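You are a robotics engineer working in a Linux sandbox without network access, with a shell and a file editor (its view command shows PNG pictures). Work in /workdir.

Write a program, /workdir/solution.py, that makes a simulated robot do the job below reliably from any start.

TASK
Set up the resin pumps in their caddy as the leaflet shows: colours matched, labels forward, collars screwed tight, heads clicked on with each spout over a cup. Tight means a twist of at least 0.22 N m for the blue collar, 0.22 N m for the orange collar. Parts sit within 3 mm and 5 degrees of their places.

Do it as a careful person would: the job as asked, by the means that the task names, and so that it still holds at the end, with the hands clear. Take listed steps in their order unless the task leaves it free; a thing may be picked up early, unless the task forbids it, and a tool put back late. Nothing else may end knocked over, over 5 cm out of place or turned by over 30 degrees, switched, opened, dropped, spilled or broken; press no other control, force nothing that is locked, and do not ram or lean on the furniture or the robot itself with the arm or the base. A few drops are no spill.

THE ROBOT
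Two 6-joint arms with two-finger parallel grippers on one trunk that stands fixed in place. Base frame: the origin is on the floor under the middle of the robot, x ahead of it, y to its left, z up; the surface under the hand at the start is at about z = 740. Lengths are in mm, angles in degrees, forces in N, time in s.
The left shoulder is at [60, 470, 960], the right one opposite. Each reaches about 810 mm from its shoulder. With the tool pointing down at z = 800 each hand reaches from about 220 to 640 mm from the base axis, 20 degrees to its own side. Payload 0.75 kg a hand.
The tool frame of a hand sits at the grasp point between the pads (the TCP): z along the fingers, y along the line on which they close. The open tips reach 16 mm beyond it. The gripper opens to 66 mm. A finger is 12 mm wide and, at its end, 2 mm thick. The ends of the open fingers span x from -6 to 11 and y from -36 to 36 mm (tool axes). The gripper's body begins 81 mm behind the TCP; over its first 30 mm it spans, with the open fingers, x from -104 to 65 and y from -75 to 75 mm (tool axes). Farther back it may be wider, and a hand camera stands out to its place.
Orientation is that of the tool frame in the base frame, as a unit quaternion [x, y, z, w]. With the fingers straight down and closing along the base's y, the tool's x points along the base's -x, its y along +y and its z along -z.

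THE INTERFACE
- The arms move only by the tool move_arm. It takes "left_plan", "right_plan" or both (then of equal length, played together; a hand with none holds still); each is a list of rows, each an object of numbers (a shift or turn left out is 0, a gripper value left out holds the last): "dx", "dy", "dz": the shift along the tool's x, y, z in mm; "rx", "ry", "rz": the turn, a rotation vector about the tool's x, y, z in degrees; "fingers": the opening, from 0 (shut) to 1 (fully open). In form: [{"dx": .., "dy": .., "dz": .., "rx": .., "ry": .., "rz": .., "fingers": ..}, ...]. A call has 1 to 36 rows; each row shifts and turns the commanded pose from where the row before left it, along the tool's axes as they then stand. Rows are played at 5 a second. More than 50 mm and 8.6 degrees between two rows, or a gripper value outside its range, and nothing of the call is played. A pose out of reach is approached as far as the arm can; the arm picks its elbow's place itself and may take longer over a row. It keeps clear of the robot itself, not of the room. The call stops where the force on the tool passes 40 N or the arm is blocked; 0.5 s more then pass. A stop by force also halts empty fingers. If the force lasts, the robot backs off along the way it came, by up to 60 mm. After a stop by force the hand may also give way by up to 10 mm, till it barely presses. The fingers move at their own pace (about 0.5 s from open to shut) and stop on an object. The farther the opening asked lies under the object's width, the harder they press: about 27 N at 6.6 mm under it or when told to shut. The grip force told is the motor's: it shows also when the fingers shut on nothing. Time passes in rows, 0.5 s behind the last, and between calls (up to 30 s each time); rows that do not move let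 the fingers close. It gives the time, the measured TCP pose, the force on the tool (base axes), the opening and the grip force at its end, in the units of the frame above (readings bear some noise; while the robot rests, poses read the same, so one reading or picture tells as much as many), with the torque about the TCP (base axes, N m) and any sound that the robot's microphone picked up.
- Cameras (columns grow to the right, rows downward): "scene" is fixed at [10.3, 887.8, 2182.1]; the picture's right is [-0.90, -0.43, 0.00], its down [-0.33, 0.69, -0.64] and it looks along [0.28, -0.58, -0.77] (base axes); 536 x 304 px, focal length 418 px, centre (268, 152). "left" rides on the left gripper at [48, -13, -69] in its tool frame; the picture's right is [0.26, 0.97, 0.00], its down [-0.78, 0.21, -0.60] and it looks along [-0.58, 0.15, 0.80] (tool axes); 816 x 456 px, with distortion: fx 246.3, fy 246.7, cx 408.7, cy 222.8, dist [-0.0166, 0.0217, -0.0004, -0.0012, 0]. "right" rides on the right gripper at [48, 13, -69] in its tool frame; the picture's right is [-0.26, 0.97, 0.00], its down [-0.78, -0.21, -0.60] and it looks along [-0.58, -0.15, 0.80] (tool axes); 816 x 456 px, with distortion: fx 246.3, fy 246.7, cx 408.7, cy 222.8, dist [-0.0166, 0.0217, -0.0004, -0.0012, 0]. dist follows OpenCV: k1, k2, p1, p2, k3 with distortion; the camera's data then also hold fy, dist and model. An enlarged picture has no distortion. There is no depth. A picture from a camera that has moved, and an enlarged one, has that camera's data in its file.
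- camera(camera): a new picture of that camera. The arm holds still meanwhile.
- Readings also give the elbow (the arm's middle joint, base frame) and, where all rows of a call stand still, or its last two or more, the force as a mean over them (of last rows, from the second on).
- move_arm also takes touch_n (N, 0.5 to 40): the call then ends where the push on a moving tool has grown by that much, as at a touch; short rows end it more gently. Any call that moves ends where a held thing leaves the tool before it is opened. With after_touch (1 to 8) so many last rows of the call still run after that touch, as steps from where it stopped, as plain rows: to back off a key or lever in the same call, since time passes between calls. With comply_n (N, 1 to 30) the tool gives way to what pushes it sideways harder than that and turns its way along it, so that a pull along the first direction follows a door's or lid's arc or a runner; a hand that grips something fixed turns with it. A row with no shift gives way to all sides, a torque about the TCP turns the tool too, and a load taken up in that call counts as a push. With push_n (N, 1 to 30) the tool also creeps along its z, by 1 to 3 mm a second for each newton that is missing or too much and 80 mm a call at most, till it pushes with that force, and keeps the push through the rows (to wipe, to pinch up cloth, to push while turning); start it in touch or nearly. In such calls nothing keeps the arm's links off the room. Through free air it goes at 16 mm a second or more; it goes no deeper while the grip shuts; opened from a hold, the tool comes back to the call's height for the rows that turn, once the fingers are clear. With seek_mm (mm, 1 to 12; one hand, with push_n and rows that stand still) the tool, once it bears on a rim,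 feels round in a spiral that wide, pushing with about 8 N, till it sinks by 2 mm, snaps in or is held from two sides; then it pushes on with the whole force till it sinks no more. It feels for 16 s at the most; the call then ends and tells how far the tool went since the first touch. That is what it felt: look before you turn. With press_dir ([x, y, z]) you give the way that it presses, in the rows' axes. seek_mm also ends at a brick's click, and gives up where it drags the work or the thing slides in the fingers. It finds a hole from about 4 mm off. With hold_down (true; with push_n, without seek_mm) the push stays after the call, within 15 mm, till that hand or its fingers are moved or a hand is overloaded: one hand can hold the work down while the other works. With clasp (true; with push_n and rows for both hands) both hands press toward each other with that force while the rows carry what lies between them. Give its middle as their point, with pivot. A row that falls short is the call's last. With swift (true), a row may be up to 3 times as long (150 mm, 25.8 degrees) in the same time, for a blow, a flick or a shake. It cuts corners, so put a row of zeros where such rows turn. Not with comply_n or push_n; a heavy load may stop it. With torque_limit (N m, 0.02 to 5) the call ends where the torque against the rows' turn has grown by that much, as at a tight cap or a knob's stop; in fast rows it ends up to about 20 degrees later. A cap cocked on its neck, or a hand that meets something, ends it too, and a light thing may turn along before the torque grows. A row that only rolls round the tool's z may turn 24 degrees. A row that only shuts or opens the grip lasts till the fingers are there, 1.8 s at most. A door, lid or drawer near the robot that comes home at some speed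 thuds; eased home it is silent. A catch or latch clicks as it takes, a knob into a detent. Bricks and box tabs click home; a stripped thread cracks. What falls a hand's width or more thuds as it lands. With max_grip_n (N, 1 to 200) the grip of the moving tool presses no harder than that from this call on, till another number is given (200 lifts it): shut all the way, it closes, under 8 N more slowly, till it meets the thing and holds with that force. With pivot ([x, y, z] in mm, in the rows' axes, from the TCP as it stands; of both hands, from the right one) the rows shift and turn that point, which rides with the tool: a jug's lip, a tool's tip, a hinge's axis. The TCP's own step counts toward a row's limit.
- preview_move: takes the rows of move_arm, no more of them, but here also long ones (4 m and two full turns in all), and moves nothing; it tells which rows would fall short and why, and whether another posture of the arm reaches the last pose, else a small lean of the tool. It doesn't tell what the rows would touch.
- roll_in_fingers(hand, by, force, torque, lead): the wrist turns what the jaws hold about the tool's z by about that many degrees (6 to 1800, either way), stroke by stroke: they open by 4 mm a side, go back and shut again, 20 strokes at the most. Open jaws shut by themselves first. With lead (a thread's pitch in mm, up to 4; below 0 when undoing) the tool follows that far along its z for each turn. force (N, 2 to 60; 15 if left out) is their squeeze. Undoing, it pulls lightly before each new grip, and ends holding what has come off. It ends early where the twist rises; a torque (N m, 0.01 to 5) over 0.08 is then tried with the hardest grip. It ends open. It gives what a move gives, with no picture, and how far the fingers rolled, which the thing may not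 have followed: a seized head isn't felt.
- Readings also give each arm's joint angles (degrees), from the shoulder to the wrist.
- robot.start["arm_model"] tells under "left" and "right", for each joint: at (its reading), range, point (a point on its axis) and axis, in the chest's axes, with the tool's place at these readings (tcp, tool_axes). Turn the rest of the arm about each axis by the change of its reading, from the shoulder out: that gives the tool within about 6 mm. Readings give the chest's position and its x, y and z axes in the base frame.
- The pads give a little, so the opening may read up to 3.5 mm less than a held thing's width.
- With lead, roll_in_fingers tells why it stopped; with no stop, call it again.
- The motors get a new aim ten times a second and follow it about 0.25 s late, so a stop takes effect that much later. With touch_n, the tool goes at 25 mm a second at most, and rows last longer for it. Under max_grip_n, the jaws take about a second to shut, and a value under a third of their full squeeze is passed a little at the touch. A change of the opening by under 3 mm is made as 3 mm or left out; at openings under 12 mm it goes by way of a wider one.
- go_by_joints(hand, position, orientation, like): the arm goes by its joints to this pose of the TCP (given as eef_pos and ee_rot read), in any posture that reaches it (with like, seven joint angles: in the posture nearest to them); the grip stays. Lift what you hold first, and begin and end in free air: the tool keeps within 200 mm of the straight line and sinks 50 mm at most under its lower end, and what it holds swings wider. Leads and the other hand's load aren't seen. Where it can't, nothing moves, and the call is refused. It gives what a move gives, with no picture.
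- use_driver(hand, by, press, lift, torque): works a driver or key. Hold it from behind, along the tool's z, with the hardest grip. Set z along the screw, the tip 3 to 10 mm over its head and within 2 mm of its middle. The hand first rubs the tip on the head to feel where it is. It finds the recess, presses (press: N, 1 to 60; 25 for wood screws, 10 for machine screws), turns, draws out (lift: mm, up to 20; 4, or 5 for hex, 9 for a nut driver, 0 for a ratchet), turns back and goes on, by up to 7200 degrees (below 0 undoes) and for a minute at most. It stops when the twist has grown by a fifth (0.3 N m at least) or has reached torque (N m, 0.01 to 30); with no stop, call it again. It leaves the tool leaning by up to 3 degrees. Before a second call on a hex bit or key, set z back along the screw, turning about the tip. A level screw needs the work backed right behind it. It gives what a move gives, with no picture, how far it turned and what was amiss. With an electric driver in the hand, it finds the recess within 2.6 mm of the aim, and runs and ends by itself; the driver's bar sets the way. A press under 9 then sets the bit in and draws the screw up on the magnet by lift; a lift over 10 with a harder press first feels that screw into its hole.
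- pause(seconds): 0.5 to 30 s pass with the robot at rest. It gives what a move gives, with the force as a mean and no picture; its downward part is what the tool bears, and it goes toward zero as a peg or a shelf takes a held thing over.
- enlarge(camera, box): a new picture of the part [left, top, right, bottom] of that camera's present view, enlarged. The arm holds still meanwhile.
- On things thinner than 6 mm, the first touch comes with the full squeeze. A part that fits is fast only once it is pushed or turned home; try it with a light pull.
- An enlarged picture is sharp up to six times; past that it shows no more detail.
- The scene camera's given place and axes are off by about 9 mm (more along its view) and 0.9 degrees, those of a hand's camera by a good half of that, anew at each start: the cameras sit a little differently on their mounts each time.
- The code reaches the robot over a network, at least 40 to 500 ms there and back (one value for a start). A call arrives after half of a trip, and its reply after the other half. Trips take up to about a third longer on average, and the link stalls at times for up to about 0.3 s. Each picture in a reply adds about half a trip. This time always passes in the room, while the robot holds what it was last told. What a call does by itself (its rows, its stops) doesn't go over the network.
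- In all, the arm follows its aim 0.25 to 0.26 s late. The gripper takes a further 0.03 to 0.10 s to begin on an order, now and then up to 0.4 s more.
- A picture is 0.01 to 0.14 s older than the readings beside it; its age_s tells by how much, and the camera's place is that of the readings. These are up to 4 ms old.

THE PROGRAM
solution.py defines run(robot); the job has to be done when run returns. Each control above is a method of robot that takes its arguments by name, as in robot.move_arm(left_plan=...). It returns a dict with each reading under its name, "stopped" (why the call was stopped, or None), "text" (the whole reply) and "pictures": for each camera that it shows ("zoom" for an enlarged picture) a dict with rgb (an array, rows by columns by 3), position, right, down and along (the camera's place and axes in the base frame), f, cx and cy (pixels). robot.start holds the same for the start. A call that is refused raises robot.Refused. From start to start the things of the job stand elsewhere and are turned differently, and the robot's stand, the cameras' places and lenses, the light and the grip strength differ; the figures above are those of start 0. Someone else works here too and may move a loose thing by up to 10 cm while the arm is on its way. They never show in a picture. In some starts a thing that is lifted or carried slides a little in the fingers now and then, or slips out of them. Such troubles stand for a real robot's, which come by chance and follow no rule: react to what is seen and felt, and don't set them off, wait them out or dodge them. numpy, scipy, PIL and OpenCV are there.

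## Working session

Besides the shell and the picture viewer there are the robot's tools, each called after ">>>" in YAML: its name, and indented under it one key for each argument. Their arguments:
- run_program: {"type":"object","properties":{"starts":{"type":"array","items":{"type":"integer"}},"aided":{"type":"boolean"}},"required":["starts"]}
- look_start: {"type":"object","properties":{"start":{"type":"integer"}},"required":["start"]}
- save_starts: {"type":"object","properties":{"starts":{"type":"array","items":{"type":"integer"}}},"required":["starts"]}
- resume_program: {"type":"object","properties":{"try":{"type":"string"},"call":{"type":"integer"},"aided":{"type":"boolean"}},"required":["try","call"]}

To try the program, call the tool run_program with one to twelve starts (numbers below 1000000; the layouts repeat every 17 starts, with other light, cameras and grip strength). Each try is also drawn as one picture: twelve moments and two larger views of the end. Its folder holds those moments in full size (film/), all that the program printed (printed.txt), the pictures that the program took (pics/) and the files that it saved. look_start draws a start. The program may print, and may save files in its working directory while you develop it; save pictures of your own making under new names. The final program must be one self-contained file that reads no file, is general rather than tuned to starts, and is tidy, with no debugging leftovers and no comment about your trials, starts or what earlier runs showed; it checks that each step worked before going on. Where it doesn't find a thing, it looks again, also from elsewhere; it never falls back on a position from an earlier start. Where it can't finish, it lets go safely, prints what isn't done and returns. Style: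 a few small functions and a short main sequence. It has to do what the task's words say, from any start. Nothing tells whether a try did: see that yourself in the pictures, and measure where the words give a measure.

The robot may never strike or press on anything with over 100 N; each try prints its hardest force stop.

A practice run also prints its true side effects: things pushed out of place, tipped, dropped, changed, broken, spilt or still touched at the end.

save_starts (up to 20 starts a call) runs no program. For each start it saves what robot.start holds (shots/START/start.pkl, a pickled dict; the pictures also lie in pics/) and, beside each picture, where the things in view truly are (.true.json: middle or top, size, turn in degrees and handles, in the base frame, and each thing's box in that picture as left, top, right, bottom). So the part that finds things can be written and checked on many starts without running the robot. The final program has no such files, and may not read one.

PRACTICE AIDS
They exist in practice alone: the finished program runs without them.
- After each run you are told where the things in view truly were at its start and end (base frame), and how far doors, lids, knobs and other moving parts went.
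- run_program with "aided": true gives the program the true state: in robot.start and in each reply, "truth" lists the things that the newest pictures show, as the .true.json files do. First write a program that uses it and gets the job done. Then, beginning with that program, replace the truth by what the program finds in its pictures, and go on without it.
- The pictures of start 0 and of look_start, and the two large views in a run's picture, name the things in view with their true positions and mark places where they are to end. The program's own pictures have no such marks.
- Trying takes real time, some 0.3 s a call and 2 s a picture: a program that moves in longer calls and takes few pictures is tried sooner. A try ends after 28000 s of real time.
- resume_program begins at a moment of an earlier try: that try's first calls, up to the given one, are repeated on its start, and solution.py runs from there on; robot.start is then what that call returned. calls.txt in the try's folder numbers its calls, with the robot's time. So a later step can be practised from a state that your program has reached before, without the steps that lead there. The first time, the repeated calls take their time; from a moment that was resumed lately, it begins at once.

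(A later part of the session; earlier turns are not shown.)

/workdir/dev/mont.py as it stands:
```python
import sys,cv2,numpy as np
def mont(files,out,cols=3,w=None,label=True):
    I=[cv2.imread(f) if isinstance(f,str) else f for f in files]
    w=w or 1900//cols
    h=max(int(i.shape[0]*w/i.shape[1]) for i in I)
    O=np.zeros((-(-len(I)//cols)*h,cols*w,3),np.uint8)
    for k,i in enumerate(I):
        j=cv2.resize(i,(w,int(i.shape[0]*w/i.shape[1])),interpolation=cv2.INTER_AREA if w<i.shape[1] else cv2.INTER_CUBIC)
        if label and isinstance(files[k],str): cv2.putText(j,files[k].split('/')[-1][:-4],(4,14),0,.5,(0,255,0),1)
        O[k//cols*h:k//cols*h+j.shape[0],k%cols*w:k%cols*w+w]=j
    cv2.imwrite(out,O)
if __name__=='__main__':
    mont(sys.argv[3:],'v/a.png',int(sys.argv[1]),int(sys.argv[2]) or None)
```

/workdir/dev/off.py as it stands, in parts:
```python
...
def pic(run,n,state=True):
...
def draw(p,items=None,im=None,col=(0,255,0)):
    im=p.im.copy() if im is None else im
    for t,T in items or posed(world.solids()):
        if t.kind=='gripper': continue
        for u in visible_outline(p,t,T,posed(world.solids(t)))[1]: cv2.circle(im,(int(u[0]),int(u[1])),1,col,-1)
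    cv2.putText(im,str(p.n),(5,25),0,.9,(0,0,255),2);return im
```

>>> run_program:
  starts: [17,18,19,20,21,22,23,24,25,26,27,28]
  aided: true

```text
start 17: the program ran to its end; ended at 41 s after 31 calls; force stops 0; side effects: none; picture: runs/010_start17/film.png
truly, at the start (base frame, mm): pump caddy middle [482.0, -96.0, 760.0], turned -165.0 degrees; square resin bottle middle [627.0, 120.0, 812.0], turned -43.0 degrees; blue pump middle [621.0, -404.0, 830.0], turned -87.0 degrees; dosing cup middle [490.0, 148.0, 769.0], turned -107.0 degrees; square hardener bottle middle [512.0, 238.0, 812.0], turned -83.0 degrees; orange pump middle [616.0, -324.0, 830.0], turned -87.0 degrees; dosing cup middle [399.0, 272.0, 756.0], turned 65.0 degrees; blue collar middle [421.0, -298.0, 754.0], turned 157.0 degrees; blue pump head middle [514.0, -355.0, 771.0], turned 93.0 degrees; orange collar middle [432.0, -445.0, 755.0], turned 174.0 degrees; orange pump head middle [537.0, -470.0, 753.0], turned -111.0 degrees; pump board middle [543.0, -368.0, 806.0], turned -87.0 degrees; bottle board middle [531.0, 173.0, 744.0], turned -97.0 degrees
truly, at the end (base frame, mm): pump caddy middle [482.0, -96.0, 760.0], turned -165.0 degrees; square resin bottle middle [627.0, 120.0, 812.0], turned -43.0 degrees; blue pump middle [621.0, -404.0, 830.0], turned -87.0 degrees; dosing cup middle [490.0, 148.0, 769.0], turned -107.0 degrees; square hardener bottle middle [512.0, 238.0, 812.0], turned -83.0 degrees; orange pump middle [616.0, -324.0, 830.0], turned -87.0 degrees; dosing cup middle [399.0, 272.0, 756.0], turned 65.0 degrees; blue collar middle [421.0, -298.0, 754.0], turned 157.0 degrees; blue pump head middle [514.0, -355.0, 771.0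], turned 93.0 degrees; orange collar middle [432.0, -445.0, 755.0], turned 174.0 degrees; orange pump head middle [537.0, -470.0, 753.0], turned -111.0 degrees; pump board middle [543.0, -368.0, 806.0], turned -87.0 degrees

start 18: the program ran to its end; ended at 44 s after 31 calls; force stops 0; side effects: none; picture: runs/010_start18/film.png
truly, at the start (base frame, mm): pump caddy middle [535.0, -86.0, 760.0], turned -87.0 degrees; square resin bottle middle [691.0, 128.0, 768.0], turned -94.0 degrees; blue pump middle [540.0, -423.0, 830.0], turned -98.0 degrees; dosing cup middle [372.0, 95.0, 756.0], turned 79.0 degrees; square hardener bottle middle [417.0, 208.0, 812.0], turned 36.0 degrees; orange pump middle [551.0, -343.0, 830.0], turned -98.0 degrees; dosing cup middle [494.0, 193.0, 769.0], turned 168.0 degrees; blue collar middle [495.0, -413.0, 757.0], turned -9.0 degrees; blue pump head middle [327.0, -396.0, 753.0], turned -77.0 degrees; orange collar middle [400.0, -319.0, 757.0], turned 132.0 degrees; orange pump head middle [399.0, -522.0, 752.0], turned -107.0 degrees; pump board middle [471.0, -373.0, 806.0], turned -98.0 degrees; bottle board middle [516.0, 150.0, 744.0], turned -91.0 degrees
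truly, at the end (base frame, mm): pump caddy middle [535.0, -86.0, 760.0], turned -87.0 degrees; square resin bottle middle [691.0, 128.0, 768.0], turned -94.0 degrees; blue pump middle [540.0, -423.0, 830.0], turned -98.0 degrees; dosing cup middle [372.0, 95.0, 756.0], turned 79.0 degrees; square hardener bottle middle [417.0, 208.0, 812.0], turned 36.0 degrees; orange pump middle [551.0, -343.0, 830.0], turned -98.0 degrees; dosing cup middle [494.0, 193.0, 769.0], turned 168.0 degrees; blue collar middle [495.0, -413.0, 757.0], turned -9.0 degrees; blue pump head middle [327.0, -396.0, 753.0], turned -77.0 degrees; orange collar middle [400.0, -319.0, 757.0], turned 132.0 degrees; orange pump head middle [399.0, -522.0, 752.0], turned -107.0 degrees; pump board middle [471.0, -373.0, 806.0], turned -98.0 degrees

start 19: the program ran to its end; ended at 47 s after 31 calls; force stops 0; side effects: none; picture: runs/010_start19/film.png
truly, at the start (base frame, mm): pump caddy middle [625.0, -94.0, 760.0], turned -103.0 degrees; square resin bottle middle [670.0, 126.0, 812.0], turned 176.0 degrees; blue pump middle [642.0, -388.0, 830.0], turned -93.0 degrees; dosing cup middle [456.0, 58.0, 769.0], turned -93.0 degrees; square hardener bottle middle [610.0, 238.0, 812.0], turned -111.0 degrees; orange pump middle [647.0, -308.0, 830.0], turned -93.0 degrees; dosing cup middle [497.0, 142.0, 769.0], turned 81.0 degrees; blue collar middle [634.0, -446.0, 757.0], turned 133.0 degrees; blue pump head middle [501.0, -327.0, 758.0], turned -123.0 degrees; orange collar middle [458.0, -250.0, 754.0], turned -85.0 degrees; orange pump head middle [558.0, -413.0, 758.0], turned 108.0 degrees; pump board middle [570.0, -343.0, 806.0], turned -93.0 degrees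; bottle board middle [562.0, 154.0, 744.0], turned -90.0 degrees
truly, at the end (base frame, mm): pump caddy middle [625.0, -94.0, 760.0], turned -103.0 degrees; square resin bottle middle [670.0, 126.0, 812.0], turned 176.0 degrees; blue pump middle [642.0, -388.0, 830.0], turned -93.0 degrees; dosing cup middle [456.0, 58.0, 769.0], turned -93.0 degrees; square hardener bottle middle [610.0, 238.0, 812.0], turned -111.0 degrees; orange pump middle [647.0, -308.0, 830.0], turned -93.0 degrees; dosing cup middle [497.0, 142.0, 769.0], turned 81.0 degrees; blue collar middle [634.0, -446.0, 757.0], turned 133.0 degrees; blue pump head middle [501.0, -327.0, 758.0], turned -123.0 degrees; orange collar middle [458.0, -250.0, 754.0], turned -85.0 degrees; orange pump head middle [558.0, -413.0, 758.0], turned 108.0 degrees; pump board middle [570.0, -343.0, 806.0], turned -93.0 degrees

start 20: the program ran to its end; ended at 41 s after 31 calls; force stops 0; side effects: none; picture: runs/010_start20/film.png
truly, at the start (base frame, mm): pump caddy middle [537.0, -101.0, 760.0], turned -89.0 degrees; square resin bottle middle [479.0, 187.0, 812.0], turned 87.0 degrees; blue pump middle [598.0, -381.0, 830.0], turned -86.0 degrees; dosing cup middle [462.0, 64.0, 769.0], turned -40.0 degrees; square hardener bottle middle [619.0, 232.0, 812.0], turned 50.0 degrees; orange pump middle [594.0, -301.0, 830.0], turned -86.0 degrees; dosing cup middle [371.0, 195.0, 756.0], turned 50.0 degrees; blue collar middle [421.0, -449.0, 754.0], turned -71.0 degrees; blue pump head middle [501.0, -381.0, 760.0], turned -71.0 degrees; orange collar middle [514.0, -271.0, 757.0], turned -67.0 degrees; orange pump head middle [496.0, -408.0, 771.0], turned 94.0 degrees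; pump board middle [521.0, -346.0, 806.0], turned -86.0 degrees; bottle board middle [507.0, 154.0, 744.0], turned -97.0 degrees
truly, at the end (base frame, mm): pump caddy middle [537.0, -101.0, 760.0], turned -89.0 degrees; square resin bottle middle [479.0, 187.0, 812.0], turned 87.0 degrees; blue pump middle [598.0, -381.0, 830.0], turned -86.0 degrees; dosing cup middle [462.0, 64.0, 769.0], turned -40.0 degrees; square hardener bottle middle [619.0, 232.0, 812.0], turned 50.0 degrees; orange pump middle [594.0, -301.0, 830.0], turned -86.0 degrees; dosing cup middle [371.0, 195.0, 756.0], turned 50.0 degrees; blue collar middle [421.0, -449.0, 754.0], turned -71.0 degrees; blue pump head middle [501.0, -381.0, 760.0], turned -71.0 degrees; orange collar middle [514.0, -271.0, 757.0], turned -67.0 degrees; orange pump head middle [496.0, -408.0, 771.0], turned 94.0 degrees; pump board middle [521.0, -346.0, 806.0], turned -86.0 degrees

start 21: the program ran to its end; ended at 41 s after 31 calls; force stops 0; side effects: none; picture: runs/010_start21/film.png
truly, at the start (base frame, mm): pump caddy middle [536.0, -50.0, 760.0], turned -10.0 degrees; square resin bottle middle [586.0, 122.0, 812.0], turned 122.0 degrees; blue pump middle [621.0, -330.0, 830.0], turned -85.0 degrees; dosing cup middle [423.0, 140.0, 769.0], turned 19.0 degrees; square hardener bottle middle [529.0, 219.0, 812.0], turned -13.0 degrees; orange pump middle [614.0, -250.0, 830.0], turned -85.0 degrees; dosing cup middle [435.0, 273.0, 769.0], turned -27.0 degrees; blue collar middle [562.0, -188.0, 755.0], turned -146.0 degrees; blue pump head middle [491.0, -297.0, 758.0], turned 94.0 degrees; orange collar middle [420.0, -234.0, 755.0], turned -176.0 degrees; orange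 pump head middle [519.0, -359.0, 771.0], turned 95.0 degrees; bottle board middle [512.0, 212.0, 744.0], turned -102.0 degrees; pump board middle [542.0, -296.0, 806.0], turned -85.0 degrees
truly, at the end (base frame, mm): pump caddy middle [536.0, -50.0, 760.0], turned -10.0 degrees; square resin bottle middle [586.0, 122.0, 812.0], turned 122.0 degrees; blue pump middle [621.0, -330.0, 830.0], turned -85.0 degrees; dosing cup middle [423.0, 140.0, 769.0], turned 19.0 degrees; square hardener bottle middle [529.0, 219.0, 812.0], turned -13.0 degrees; orange pump middle [614.0, -250.0, 830.0], turned -85.0 degrees; dosing cup middle [435.0, 273.0, 769.0], turned -27.0 degrees; blue collar middle [562.0, -188.0, 755.0], turned -146.0 degrees; blue pump head middle [491.0, -297.0, 758.0], turned 94.0 degrees; orange collar middle [420.0, -234.0, 755.0], turned -176.0 degrees; orange pump head middle [519.0, -359.0, 771.0], turned 95.0 degrees; pump board middle [542.0, -296.0, 806.0], turned -85.0 degrees; bottle board middle [512.0, 212.0, 744.0], turned -102.0 degrees

start 22: the program ran to its end; ended at 40 s after 31 calls; force stops 0; side effects: none; picture: runs/010_start22/film.png
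truly, at the start (base frame, mm): pump caddy middle [518.0, -95.0, 760.0], turned -90.0 degrees; square resin bottle middle [664.0, 181.0, 768.0], turned -8.0 degrees; blue pump middle [570.0, -397.0, 830.0], turned -88.0 degrees; dosing cup middle [460.0, 141.0, 769.0], turned 104.0 degrees; square hardener bottle middle [470.0, 251.0, 812.0], turned -117.0 degrees; orange pump middle [568.0, -317.0, 830.0], turned -88.0 degrees; dosing cup middle [563.0, 91.0, 769.0], turned 45.0 degrees; blue collar middle [520.0, -268.0, 757.0], turned -35.0 degrees; blue pump head middle [378.0, -377.0, 752.0], turned 174.0 degrees; orange collar middle [609.0, -450.0, 754.0], turned 21.0 degrees; orange pump head middle [441.0, -513.0, 752.0], turned -67.0 degrees; bottle board middle [467.0, 161.0, 744.0], turned -71.0 degrees; pump board middle [494.0, -359.0, 806.0], turned -88.0 degrees
truly, at the end (base frame, mm): pump caddy middle [518.0, -95.0, 760.0], turned -90.0 degrees; square resin bottle middle [664.0, 181.0, 768.0], turned -8.0 degrees; blue pump middle [570.0, -397.0, 830.0], turned -88.0 degrees; dosing cup middle [460.0, 141.0, 769.0], turned 104.0 degrees; square hardener bottle middle [470.0, 251.0, 812.0], turned -117.0 degrees; orange pump middle [568.0, -317.0, 830.0], turned -88.0 degrees; dosing cup middle [563.0, 91.0, 769.0], turned 45.0 degrees; blue collar middle [520.0, -268.0, 757.0], turned -35.0 degrees; blue pump head middle [378.0, -377.0, 752.0], turned 174.0 degrees; orange collar middle [609.0, -450.0, 754.0], turned 21.0 degrees; orange pump head middle [441.0, -513.0, 752.0], turned -67.0 degrees; pump board middle [494.0, -359.0, 806.0], turned -88.0 degrees

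start 23: the program ran to its end; ended at 45 s after 31 calls; force stops 0; side effects: none; picture: runs/010_start23/film.png
truly, at the start (base frame, mm): pump caddy middle [576.0, -98.0, 760.0], turned 84.0 degrees; square resin bottle middle [550.0, 118.0, 812.0], turned -60.0 degrees; blue pump middle [595.0, -391.0, 830.0], turned -93.0 degrees; dosing cup middle [451.0, 126.0, 769.0], turned 10.0 degrees; square hardener bottle middle [617.0, 224.0, 812.0], turned -111.0 degrees; orange pump middle [599.0, -311.0, 830.0], turned -93.0 degrees; dosing cup middle [448.0, 220.0, 769.0], turned -8.0 degrees; blue collar middle [535.0, -282.0, 757.0], turned -93.0 degrees; blue pump head middle [501.0, -366.0, 758.0], turned 99.0 degrees; orange collar middle [400.0, -409.0, 754.0], turned -21.0 degrees; orange pump head middle [506.0, -443.0, 755.0], turned -63.0 degrees; pump board middle [522.0, -347.0, 806.0], turned -93.0 degrees; bottle board middle [517.0, 140.0, 744.0], turned -92.0 degrees
truly, at the end (base frame, mm): pump caddy middle [576.0, -98.0, 760.0], turned 84.0 degrees; square resin bottle middle [550.0, 118.0, 812.0], turned -60.0 degrees; blue pump middle [595.0, -391.0, 830.0], turned -93.0 degrees; dosing cup middle [451.0, 126.0, 769.0], turned 10.0 degrees; square hardener bottle middle [617.0, 224.0, 812.0], turned -111.0 degrees; orange pump middle [599.0, -311.0, 830.0], turned -93.0 degrees; dosing cup middle [448.0, 220.0, 769.0], turned -8.0 degrees; blue collar middle [535.0, -282.0, 757.0], turned -93.0 degrees; blue pump head middle [501.0, -366.0, 758.0], turned 99.0 degrees; orange collar middle [400.0, -409.0, 754.0], turned -21.0 degrees; orange pump head middle [506.0, -443.0, 755.0], turned -63.0 degrees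; pump board middle [522.0, -347.0, 806.0], turned -93.0 degrees

start 24: the program ran to its end; ended at 36 s after 31 calls; force stops 0; side effects: none; picture: runs/010_start24/film.png
truly, at the start (base frame, mm): pump caddy middle [518.0, -95.0, 760.0], turned -90.0 degrees; square resin bottle middle [618.0, 80.0, 812.0], turned 1.0 degrees; blue pump middle [593.0, -394.0, 830.0], turned -86.0 degrees; dosing cup middle [474.0, 147.0, 769.0], turned -172.0 degrees; square hardener bottle middle [571.0, 215.0, 812.0], turned -114.0 degrees; orange pump middle [588.0, -314.0, 830.0], turned -86.0 degrees; dosing cup middle [457.0, 255.0, 769.0], turned -179.0 degrees; blue collar middle [625.0, -253.0, 753.0], turned -168.0 degrees; blue pump head middle [537.0, -407.0, 758.0], turned 180.0 degrees; orange collar middle [401.0, -379.0, 755.0], turned 128.0 degrees; orange pump head middle [454.0, -493.0, 753.0], turned -16.0 degrees; bottle board middle [538.0, 168.0, 744.0], turned -91.0 degrees; pump board middle [516.0, -359.0, 806.0], turned -86.0 degrees
truly, at the end (base frame, mm): pump caddy middle [518.0, -95.0, 760.0], turned -90.0 degrees; square resin bottle middle [618.0, 80.0, 812.0], turned 1.0 degrees; blue pump middle [593.0, -394.0, 830.0], turned -86.0 degrees; dosing cup middle [474.0, 147.0, 769.0], turned -172.0 degrees; square hardener bottle middle [571.0, 215.0, 812.0], turned -114.0 degrees; orange pump middle [588.0, -314.0, 830.0], turned -86.0 degrees; dosing cup middle [457.0, 255.0, 769.0], turned -179.0 degrees; blue collar middle [625.0, -253.0, 753.0], turned -168.0 degrees; blue pump head middle [537.0, -407.0, 758.0], turned 180.0 degrees; orange collar middle [401.0, -379.0, 755.0], turned 128.0 degrees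; orange pump head middle [454.0, -493.0, 753.0], turned -16.0 degrees; pump board middle [516.0, -359.0, 806.0], turned -86.0 degrees

start 25: the program ran to its end; ended at 35 s after 31 calls; force stops 0; side effects: none; picture: runs/010_start25/film.png
truly, at the start (base frame, mm): pump caddy middle [518.0, -95.0, 760.0], turned -90.0 degrees; square resin bottle middle [599.0, 62.0, 812.0], turned 75.0 degrees; blue pump middle [587.0, -401.0, 830.0], turned -91.0 degrees; dosing cup middle [472.0, 66.0, 769.0], turned -104.0 degrees; square hardener bottle middle [531.0, 345.0, 768.0], turned -89.0 degrees; orange pump middle [589.0, -321.0, 830.0], turned -91.0 degrees; dosing cup middle [371.0, 257.0, 756.0], turned -96.0 degrees; blue collar middle [406.0, -361.0, 757.0], turned -135.0 degrees; blue pump head middle [514.0, -355.0, 768.0], turned -118.0 degrees; orange collar middle [465.0, -261.0, 757.0], turned 126.0 degrees; orange pump head middle [427.0, -524.0, 752.0], turned 102.0 degrees; pump board middle [513.0, -360.0, 806.0], turned -91.0 degrees; bottle board middle [518.0, 150.0, 744.0], turned -90.0 degrees
truly, at the end (base frame, mm): pump caddy middle [518.0, -95.0, 760.0], turned -90.0 degrees; square resin bottle middle [599.0, 62.0, 812.0], turned 75.0 degrees; blue pump middle [587.0, -401.0, 830.0], turned -91.0 degrees; dosing cup middle [472.0, 66.0, 769.0], turned -104.0 degrees; square hardener bottle middle [531.0, 345.0, 768.0], turned -89.0 degrees; orange pump middle [589.0, -321.0, 830.0], turned -91.0 degrees; dosing cup middle [371.0, 257.0, 756.0], turned -96.0 degrees; blue collar middle [406.0, -361.0, 757.0], turned -135.0 degrees; blue pump head middle [514.0, -355.0, 768.0], turned -118.0 degrees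; orange collar middle [465.0, -261.0, 757.0], turned 126.0 degrees; orange pump head middle [427.0, -524.0, 752.0], turned 102.0 degrees; pump board middle [513.0, -360.0, 806.0], turned -91.0 degrees

start 26: the program ran to its end; ended at 36 s after 31 calls; force stops 0; side effects: none; picture: runs/010_start26/film.png
truly, at the start (base frame, mm): pump caddy middle [584.0, -39.0, 760.0], turned 20.0 degrees; square resin bottle middle [550.0, 172.0, 812.0], turned 172.0 degrees; blue pump middle [632.0, -344.0, 830.0], turned -97.0 degrees; dosing cup middle [442.0, 242.0, 756.0], turned 117.0 degrees; square hardener bottle middle [651.0, 312.0, 809.0], turned -133.0 degrees; orange pump middle [641.0, -265.0, 830.0], turned -97.0 degrees; dosing cup middle [523.0, 307.0, 769.0], turned -54.0 degrees; blue collar middle [466.0, -394.0, 754.0], turned -111.0 degrees; blue pump head middle [535.0, -278.0, 771.0], turned 83.0 degrees; orange collar middle [462.0, -236.0, 757.0], turned 99.0 degrees; orange pump head middle [500.0, -330.0, 758.0], turned -127.0 degrees; bottle board middle [584.0, 201.0, 744.0], turned -100.0 degrees
truly, at the end (base frame, mm): pump caddy middle [584.0, -39.0, 760.0], turned 20.0 degrees; square resin bottle middle [550.0, 172.0, 812.0], turned 172.0 degrees; blue pump middle [632.0, -344.0, 830.0], turned -97.0 degrees; dosing cup middle [442.0, 242.0, 756.0], turned 117.0 degrees; square hardener bottle middle [651.0, 312.0, 809.0], turned -133.0 degrees; orange pump middle [641.0, -265.0, 830.0], turned -97.0 degrees; dosing cup middle [523.0, 307.0, 769.0], turned -54.0 degrees; blue collar middle [466.0, -394.0, 754.0], turned -111.0 degrees; blue pump head middle [535.0, -278.0, 771.0], turned 83.0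 degrees; orange collar middle [462.0, -236.0, 757.0], turned 99.0 degrees; orange pump head middle [500.0, -330.0, 758.0], turned -127.0 degrees; pump board middle [562.0, -296.0, 806.0], turned -97.0 degrees

start 27: the program ran to its end; ended at 54 s after 31 calls; force stops 0; side effects: none; picture: runs/010_start27/film.png
truly, at the start (base frame, mm): pump caddy middle [547.0, -99.0, 760.0], turned -93.0 degrees; square resin bottle middle [470.0, 165.0, 812.0], turned -145.0 degrees; blue pump middle [589.0, -403.0, 830.0], turned -86.0 degrees; dosing cup middle [405.0, 74.0, 769.0], turned 103.0 degrees; square hardener bottle middle [552.0, 252.0, 812.0], turned 139.0 degrees; orange pump middle [584.0, -323.0, 830.0], turned -86.0 degrees; dosing cup middle [438.0, 281.0, 756.0], turned -168.0 degrees; blue collar middle [619.0, -269.0, 754.0], turned -168.0 degrees; blue pump head middle [412.0, -385.0, 758.0], turned 19.0 degrees; orange collar middle [399.0, -290.0, 757.0], turned 70.0 degrees; orange pump head middle [558.0, -497.0, 753.0], turned 20.0 degrees; pump board middle [512.0, -368.0, 806.0], turned -86.0 degrees; bottle board middle [501.0, 157.0, 744.0], turned -80.0 degrees
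truly, at the end (base frame, mm): pump caddy middle [547.0, -99.0, 760.0], turned -93.0 degrees; square resin bottle middle [489.0, 161.0, 812.0], turned -152.0 degrees; blue pump middle [589.0, -403.0, 830.0], turned -86.0 degrees; dosing cup middle [405.0, 74.0, 769.0], turned 103.0 degrees; square hardener bottle middle [552.0, 252.0, 812.0], turned 139.0 degrees; orange pump middle [584.0, -323.0, 830.0], turned -86.0 degrees; dosing cup middle [438.0, 281.0, 756.0], turned -168.0 degrees; blue collar middle [619.0, -269.0, 754.0], turned -168.0 degrees; blue pump head middle [412.0, -385.0, 758.0], turned 19.0 degrees; orange collar middle [399.0, -290.0, 757.0], turned 70.0 degrees; orange pump head middle [558.0, -497.0, 753.0], turned 20.0 degrees; pump board middle [512.0, -368.0, 806.0], turned -86.0 degrees

start 28: the program ran to its end; ended at 41 s after 31 calls; force stops 0; side effects: none; picture: runs/010_start28/film.png
truly, at the start (base frame, mm): pump caddy middle [570.0, -106.0, 760.0], turned -90.0 degrees; square resin bottle middle [579.0, 102.0, 812.0], turned -85.0 degrees; blue pump middle [595.0, -378.0, 830.0], turned -85.0 degrees; dosing cup middle [474.0, 111.0, 769.0], turned -56.0 degrees; square hardener bottle middle [495.0, 236.0, 812.0], turned 156.0 degrees; orange pump middle [588.0, -298.0, 830.0], turned -85.0 degrees; dosing cup middle [415.0, 212.0, 769.0], turned -12.0 degrees; blue collar middle [402.0, -257.0, 754.0], turned -13.0 degrees; blue pump head middle [368.0, -458.0, 752.0], turned -138.0 degrees; orange collar middle [602.0, -443.0, 755.0], turned 12.0 degrees; orange pump head middle [515.0, -401.0, 769.0], turned -64.0 degrees; bottle board middle [507.0, 137.0, 744.0], turned -94.0 degrees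; pump board middle [516.0, -344.0, 806.0], turned -85.0 degrees
truly, at the end (base frame, mm): pump caddy middle [570.0, -106.0, 760.0], turned -90.0 degrees; square resin bottle middle [579.0, 102.0, 812.0], turned -85.0 degrees; blue pump middle [595.0, -378.0, 830.0], turned -85.0 degrees; dosing cup middle [474.0, 111.0, 769.0], turned -56.0 degrees; square hardener bottle middle [495.0, 236.0, 812.0], turned 156.0 degrees; orange pump middle [588.0, -298.0, 830.0], turned -85.0 degrees; dosing cup middle [415.0, 212.0, 769.0], turned -12.0 degrees; blue collar middle [402.0, -257.0, 754.0], turned -13.0 degrees; blue pump head middle [368.0, -458.0, 752.0], turned -138.0 degrees; orange collar middle [602.0, -443.0, 755.0], turned 12.0 degrees; orange pump head middle [515.0, -401.0, 769.0], turned -64.0 degrees; pump board middle [516.0, -344.0, 806.0], turned -85.0 degrees
```

>>> run_program:
  starts: [29,30,31,32,33]
  aided: true

```text
start 29: the program ran to its end; ended at 50 s after 31 calls; force stops 0; side effects: none; picture: runs/011_start29/film.png
truly, at the start (base frame, mm): pump caddy middle [535.0, -36.0, 760.0], turned -26.0 degrees; square resin bottle middle [582.0, 136.0, 812.0], turned -72.0 degrees; blue pump middle [616.0, -315.0, 830.0], turned -90.0 degrees; dosing cup middle [378.0, 155.0, 756.0], turned 98.0 degrees; square hardener bottle middle [642.0, 384.0, 768.0], turned -25.0 degrees; orange pump middle [616.0, -235.0, 830.0], turned -90.0 degrees; dosing cup middle [500.0, 252.0, 769.0], turned 73.0 degrees; blue collar middle [551.0, -210.0, 757.0], turned -90.0 degrees; blue pump head middle [512.0, -260.0, 771.0], turned 90.0 degrees; orange collar middle [460.0, -204.0, 757.0], turned -122.0 degrees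; orange pump head middle [525.0, -361.0, 753.0], turned 148.0 degrees; bottle board middle [518.0, 200.0, 744.0], turned -90.0 degrees; pump board middle [541.0, -275.0, 806.0], turned -90.0 degrees
truly, at the end (base frame, mm): pump caddy middle [535.0, -36.0, 760.0], turned -26.0 degrees; square resin bottle middle [582.0, 136.0, 812.0], turned -72.0 degrees; blue pump middle [616.0, -315.0, 830.0], turned -90.0 degrees; dosing cup middle [378.0, 155.0, 756.0], turned 98.0 degrees; square hardener bottle middle [642.0, 384.0, 768.0], turned -25.0 degrees; orange pump middle [616.0, -235.0, 830.0], turned -90.0 degrees; dosing cup middle [500.0, 252.0, 769.0], turned 73.0 degrees; blue collar middle [551.0, -210.0, 757.0], turned -90.0 degrees; blue pump head middle [512.0, -260.0, 771.0], turned 90.0 degrees; orange collar middle [460.0, -204.0, 757.0], turned -122.0 degrees; orange pump head middle [525.0, -361.0, 753.0], turned 148.0 degrees; pump board middle [541.0, -275.0, 806.0], turned -90.0 degrees

start 30: the program ran to its end; ended at 44 s after 31 calls; force stops 0; side effects: none; picture: runs/011_start30/film.png
truly, at the start (base frame, mm): pump caddy middle [541.0, -92.0, 760.0], turned -98.0 degrees; square resin bottle middle [488.0, 94.0, 812.0], turned 40.0 degrees; blue pump middle [595.0, -388.0, 830.0], turned -89.0 degrees; dosing cup middle [541.0, 197.0, 769.0], turned -46.0 degrees; square hardener bottle middle [626.0, 258.0, 812.0], turned 126.0 degrees; orange pump middle [593.0, -308.0, 830.0], turned -89.0 degrees; dosing cup middle [390.0, 258.0, 756.0], turned -87.0 degrees; blue collar middle [399.0, -403.0, 754.0], turned 63.0 degrees; blue pump head middle [477.0, -346.0, 758.0], turned 170.0 degrees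; orange collar middle [454.0, -263.0, 757.0], turned 99.0 degrees; orange pump head middle [561.0, -456.0, 755.0], turned 54.0 degrees; pump board middle [519.0, -350.0, 806.0], turned -89.0 degrees; bottle board middle [539.0, 168.0, 744.0], turned -85.0 degrees
truly, at the end (base frame, mm): pump caddy middle [541.0, -92.0, 760.0], turned -98.0 degrees; square resin bottle middle [498.0, 102.0, 812.0], turned 34.0 degrees; blue pump middle [595.0, -388.0, 830.0], turned -89.0 degrees; dosing cup middle [541.0, 197.0, 769.0], turned -46.0 degrees; square hardener bottle middle [626.0, 258.0, 812.0], turned 126.0 degrees; orange pump middle [593.0, -308.0, 830.0], turned -89.0 degrees; dosing cup middle [390.0, 258.0, 756.0], turned -87.0 degrees; blue collar middle [399.0, -403.0, 754.0], turned 63.0 degrees; blue pump head middle [477.0, -346.0, 758.0], turned 170.0 degrees; orange collar middle [454.0, -263.0, 757.0], turned 99.0 degrees; orange pump head middle [561.0, -456.0, 755.0], turned 54.0 degrees; pump board middle [519.0, -350.0, 806.0], turned -89.0 degrees

start 31: the program ran to its end; ended at 47 s after 31 calls; force stops 0; side effects: none; picture: runs/011_start31/film.png
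truly, at the start (base frame, mm): pump caddy middle [564.0, -98.0, 760.0], turned -110.0 degrees; square resin bottle middle [593.0, 120.0, 812.0], turned -13.0 degrees; blue pump middle [605.0, -387.0, 830.0], turned -81.0 degrees; dosing cup middle [407.0, 82.0, 769.0], turned -62.0 degrees; square hardener bottle middle [603.0, 245.0, 812.0], turned 53.0 degrees; orange pump middle [593.0, -308.0, 830.0], turned -81.0 degrees; dosing cup middle [499.0, 251.0, 769.0], turned 75.0 degrees; blue collar middle [545.0, -366.0, 757.0], turned 169.0 degrees; blue pump head middle [619.0, -442.0, 753.0], turned 125.0 degrees; orange collar middle [456.0, -304.0, 757.0], turned -81.0 degrees; orange pump head middle [463.0, -448.0, 758.0], turned -112.0 degrees; pump board middle [525.0, -359.0, 806.0], turned -81.0 degrees; bottle board middle [505.0, 156.0, 744.0], turned -88.0 degrees
truly, at the end (base frame, mm): pump caddy middle [564.0, -98.0, 760.0], turned -110.0 degrees; square resin bottle middle [593.0, 120.0, 812.0], turned -13.0 degrees; blue pump middle [605.0, -387.0, 830.0], turned -81.0 degrees; dosing cup middle [407.0, 82.0, 769.0], turned -62.0 degrees; square hardener bottle middle [603.0, 245.0, 812.0], turned 53.0 degrees; orange pump middle [593.0, -308.0, 830.0], turned -81.0 degrees; dosing cup middle [499.0, 251.0, 769.0], turned 75.0 degrees; blue collar middle [545.0, -366.0, 757.0], turned 169.0 degrees; blue pump head middle [619.0, -442.0, 753.0], turned 125.0 degrees; orange collar middle [456.0, -304.0, 757.0], turned -81.0 degrees; orange pump head middle [463.0, -448.0, 758.0], turned -112.0 degrees; pump board middle [525.0, -359.0, 806.0], turned -81.0 degrees

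start 32: the program ran to its end; ended at 45 s after 31 calls; force stops 0; side effects: none; picture: runs/011_start32/film.png
truly, at the start (base frame, mm): pump caddy middle [517.0, -94.0, 760.0], turned -91.0 degrees; square resin bottle middle [668.0, 106.0, 791.0], turned -91.0 degrees; blue pump middle [603.0, -383.0, 830.0], turned -90.0 degrees; dosing cup middle [484.0, 243.0, 769.0], turned -18.0 degrees; square hardener bottle middle [614.0, 188.0, 812.0], turned -86.0 degrees; orange pump middle [602.0, -303.0, 830.0], turned -90.0 degrees; dosing cup middle [531.0, 63.0, 769.0], turned -89.0 degrees; blue collar middle [635.0, -234.0, 753.0], turned -159.0 degrees; blue pump head middle [357.0, -311.0, 752.0], turned 144.0 degrees; orange collar middle [592.0, -436.0, 757.0], turned 109.0 degrees; orange pump head middle [505.0, -456.0, 752.0], turned 31.0 degrees; pump board middle [528.0, -343.0, 806.0], turned -90.0 degrees; bottle board middle [505.0, 146.0, 744.0], turned -88.0 degrees
truly, at the end (base frame, mm): pump caddy middle [517.0, -94.0, 760.0], turned -91.0 degrees; square resin bottle middle [668.0, 106.0, 791.0], turned -91.0 degrees; blue pump middle [603.0, -383.0, 830.0], turned -90.0 degrees; dosing cup middle [484.0, 243.0, 769.0], turned -18.0 degrees; square hardener bottle middle [614.0, 188.0, 812.0], turned -86.0 degrees; orange pump middle [602.0, -303.0, 830.0], turned -90.0 degrees; dosing cup middle [531.0, 63.0, 769.0], turned -89.0 degrees; blue collar middle [635.0, -234.0, 753.0], turned -159.0 degrees; blue pump head middle [357.0, -311.0, 752.0], turned 144.0 degrees; orange collar middle [592.0, -436.0, 757.0], turned 109.0 degrees; orange pump head middle [505.0, -456.0, 752.0], turned 31.0 degrees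; pump board middle [528.0, -343.0, 806.0], turned -90.0 degrees

start 33: the program ran to its end; ended at 45 s after 31 calls; force stops 0; side effects: none; picture: runs/011_start33/film.png
truly, at the start (base frame, mm): pump caddy middle [503.0, -78.0, 760.0], turned 170.0 degrees; square resin bottle middle [496.0, 193.0, 812.0], turned -126.0 degrees; blue pump middle [624.0, -395.0, 830.0], turned -92.0 degrees; dosing cup middle [516.0, 83.0, 769.0], turned -123.0 degrees; square hardener bottle middle [590.0, 238.0, 812.0], turned -140.0 degrees; orange pump middle [626.0, -315.0, 830.0], turned -92.0 degrees; dosing cup middle [384.0, 135.0, 756.0], turned -75.0 degrees; blue collar middle [559.0, -343.0, 757.0], turned -42.0 degrees; blue pump head middle [391.0, -250.0, 752.0], turned -18.0 degrees; orange collar middle [432.0, -375.0, 754.0], turned -140.0 degrees; orange pump head middle [510.0, -446.0, 754.0], turned 43.0 degrees; bottle board middle [525.0, 152.0, 744.0], turned -92.0 degrees; pump board middle [550.0, -353.0, 806.0], turned -92.0 degrees
truly, at the end (base frame, mm): pump caddy middle [503.0, -78.0, 760.0], turned 170.0 degrees; square resin bottle middle [496.0, 193.0, 812.0], turned -126.0 degrees; blue pump middle [624.0, -395.0, 830.0], turned -92.0 degrees; dosing cup middle [516.0, 83.0, 769.0], turned -123.0 degrees; square hardener bottle middle [590.0, 238.0, 812.0], turned -140.0 degrees; orange pump middle [626.0, -315.0, 830.0], turned -92.0 degrees; dosing cup middle [384.0, 135.0, 756.0], turned -75.0 degrees; blue collar middle [559.0, -343.0, 757.0], turned -42.0 degrees; blue pump head middle [391.0, -250.0, 752.0], turned -18.0 degrees; orange collar middle [432.0, -375.0, 754.0], turned -140.0 degrees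; orange pump head middle [510.0, -446.0, 754.0], turned 43.0 degrees; pump board middle [550.0, -353.0, 806.0], turned -92.0 degrees
```

```bash
cd /workdir/dev; tail -3 ../runs/010_start17/log.txt; python3 - <<'E'
from off import *
mont([draw(pic('010_start22',n)) for n in range(1,15)]+[draw(pic('011_start32',n)) for n in (7,8,9,11,12,14)],'/workdir/v/a.png',5,380)
E
```

```text
[30 t39] PIC 14 left f 449
[31 t41]     move_arm left 7 {} [269.9, 478.3, 997.0] F [5.1, 0.8, 1.8] w 66.1  
[31 t41] real 26 cpu 2
```

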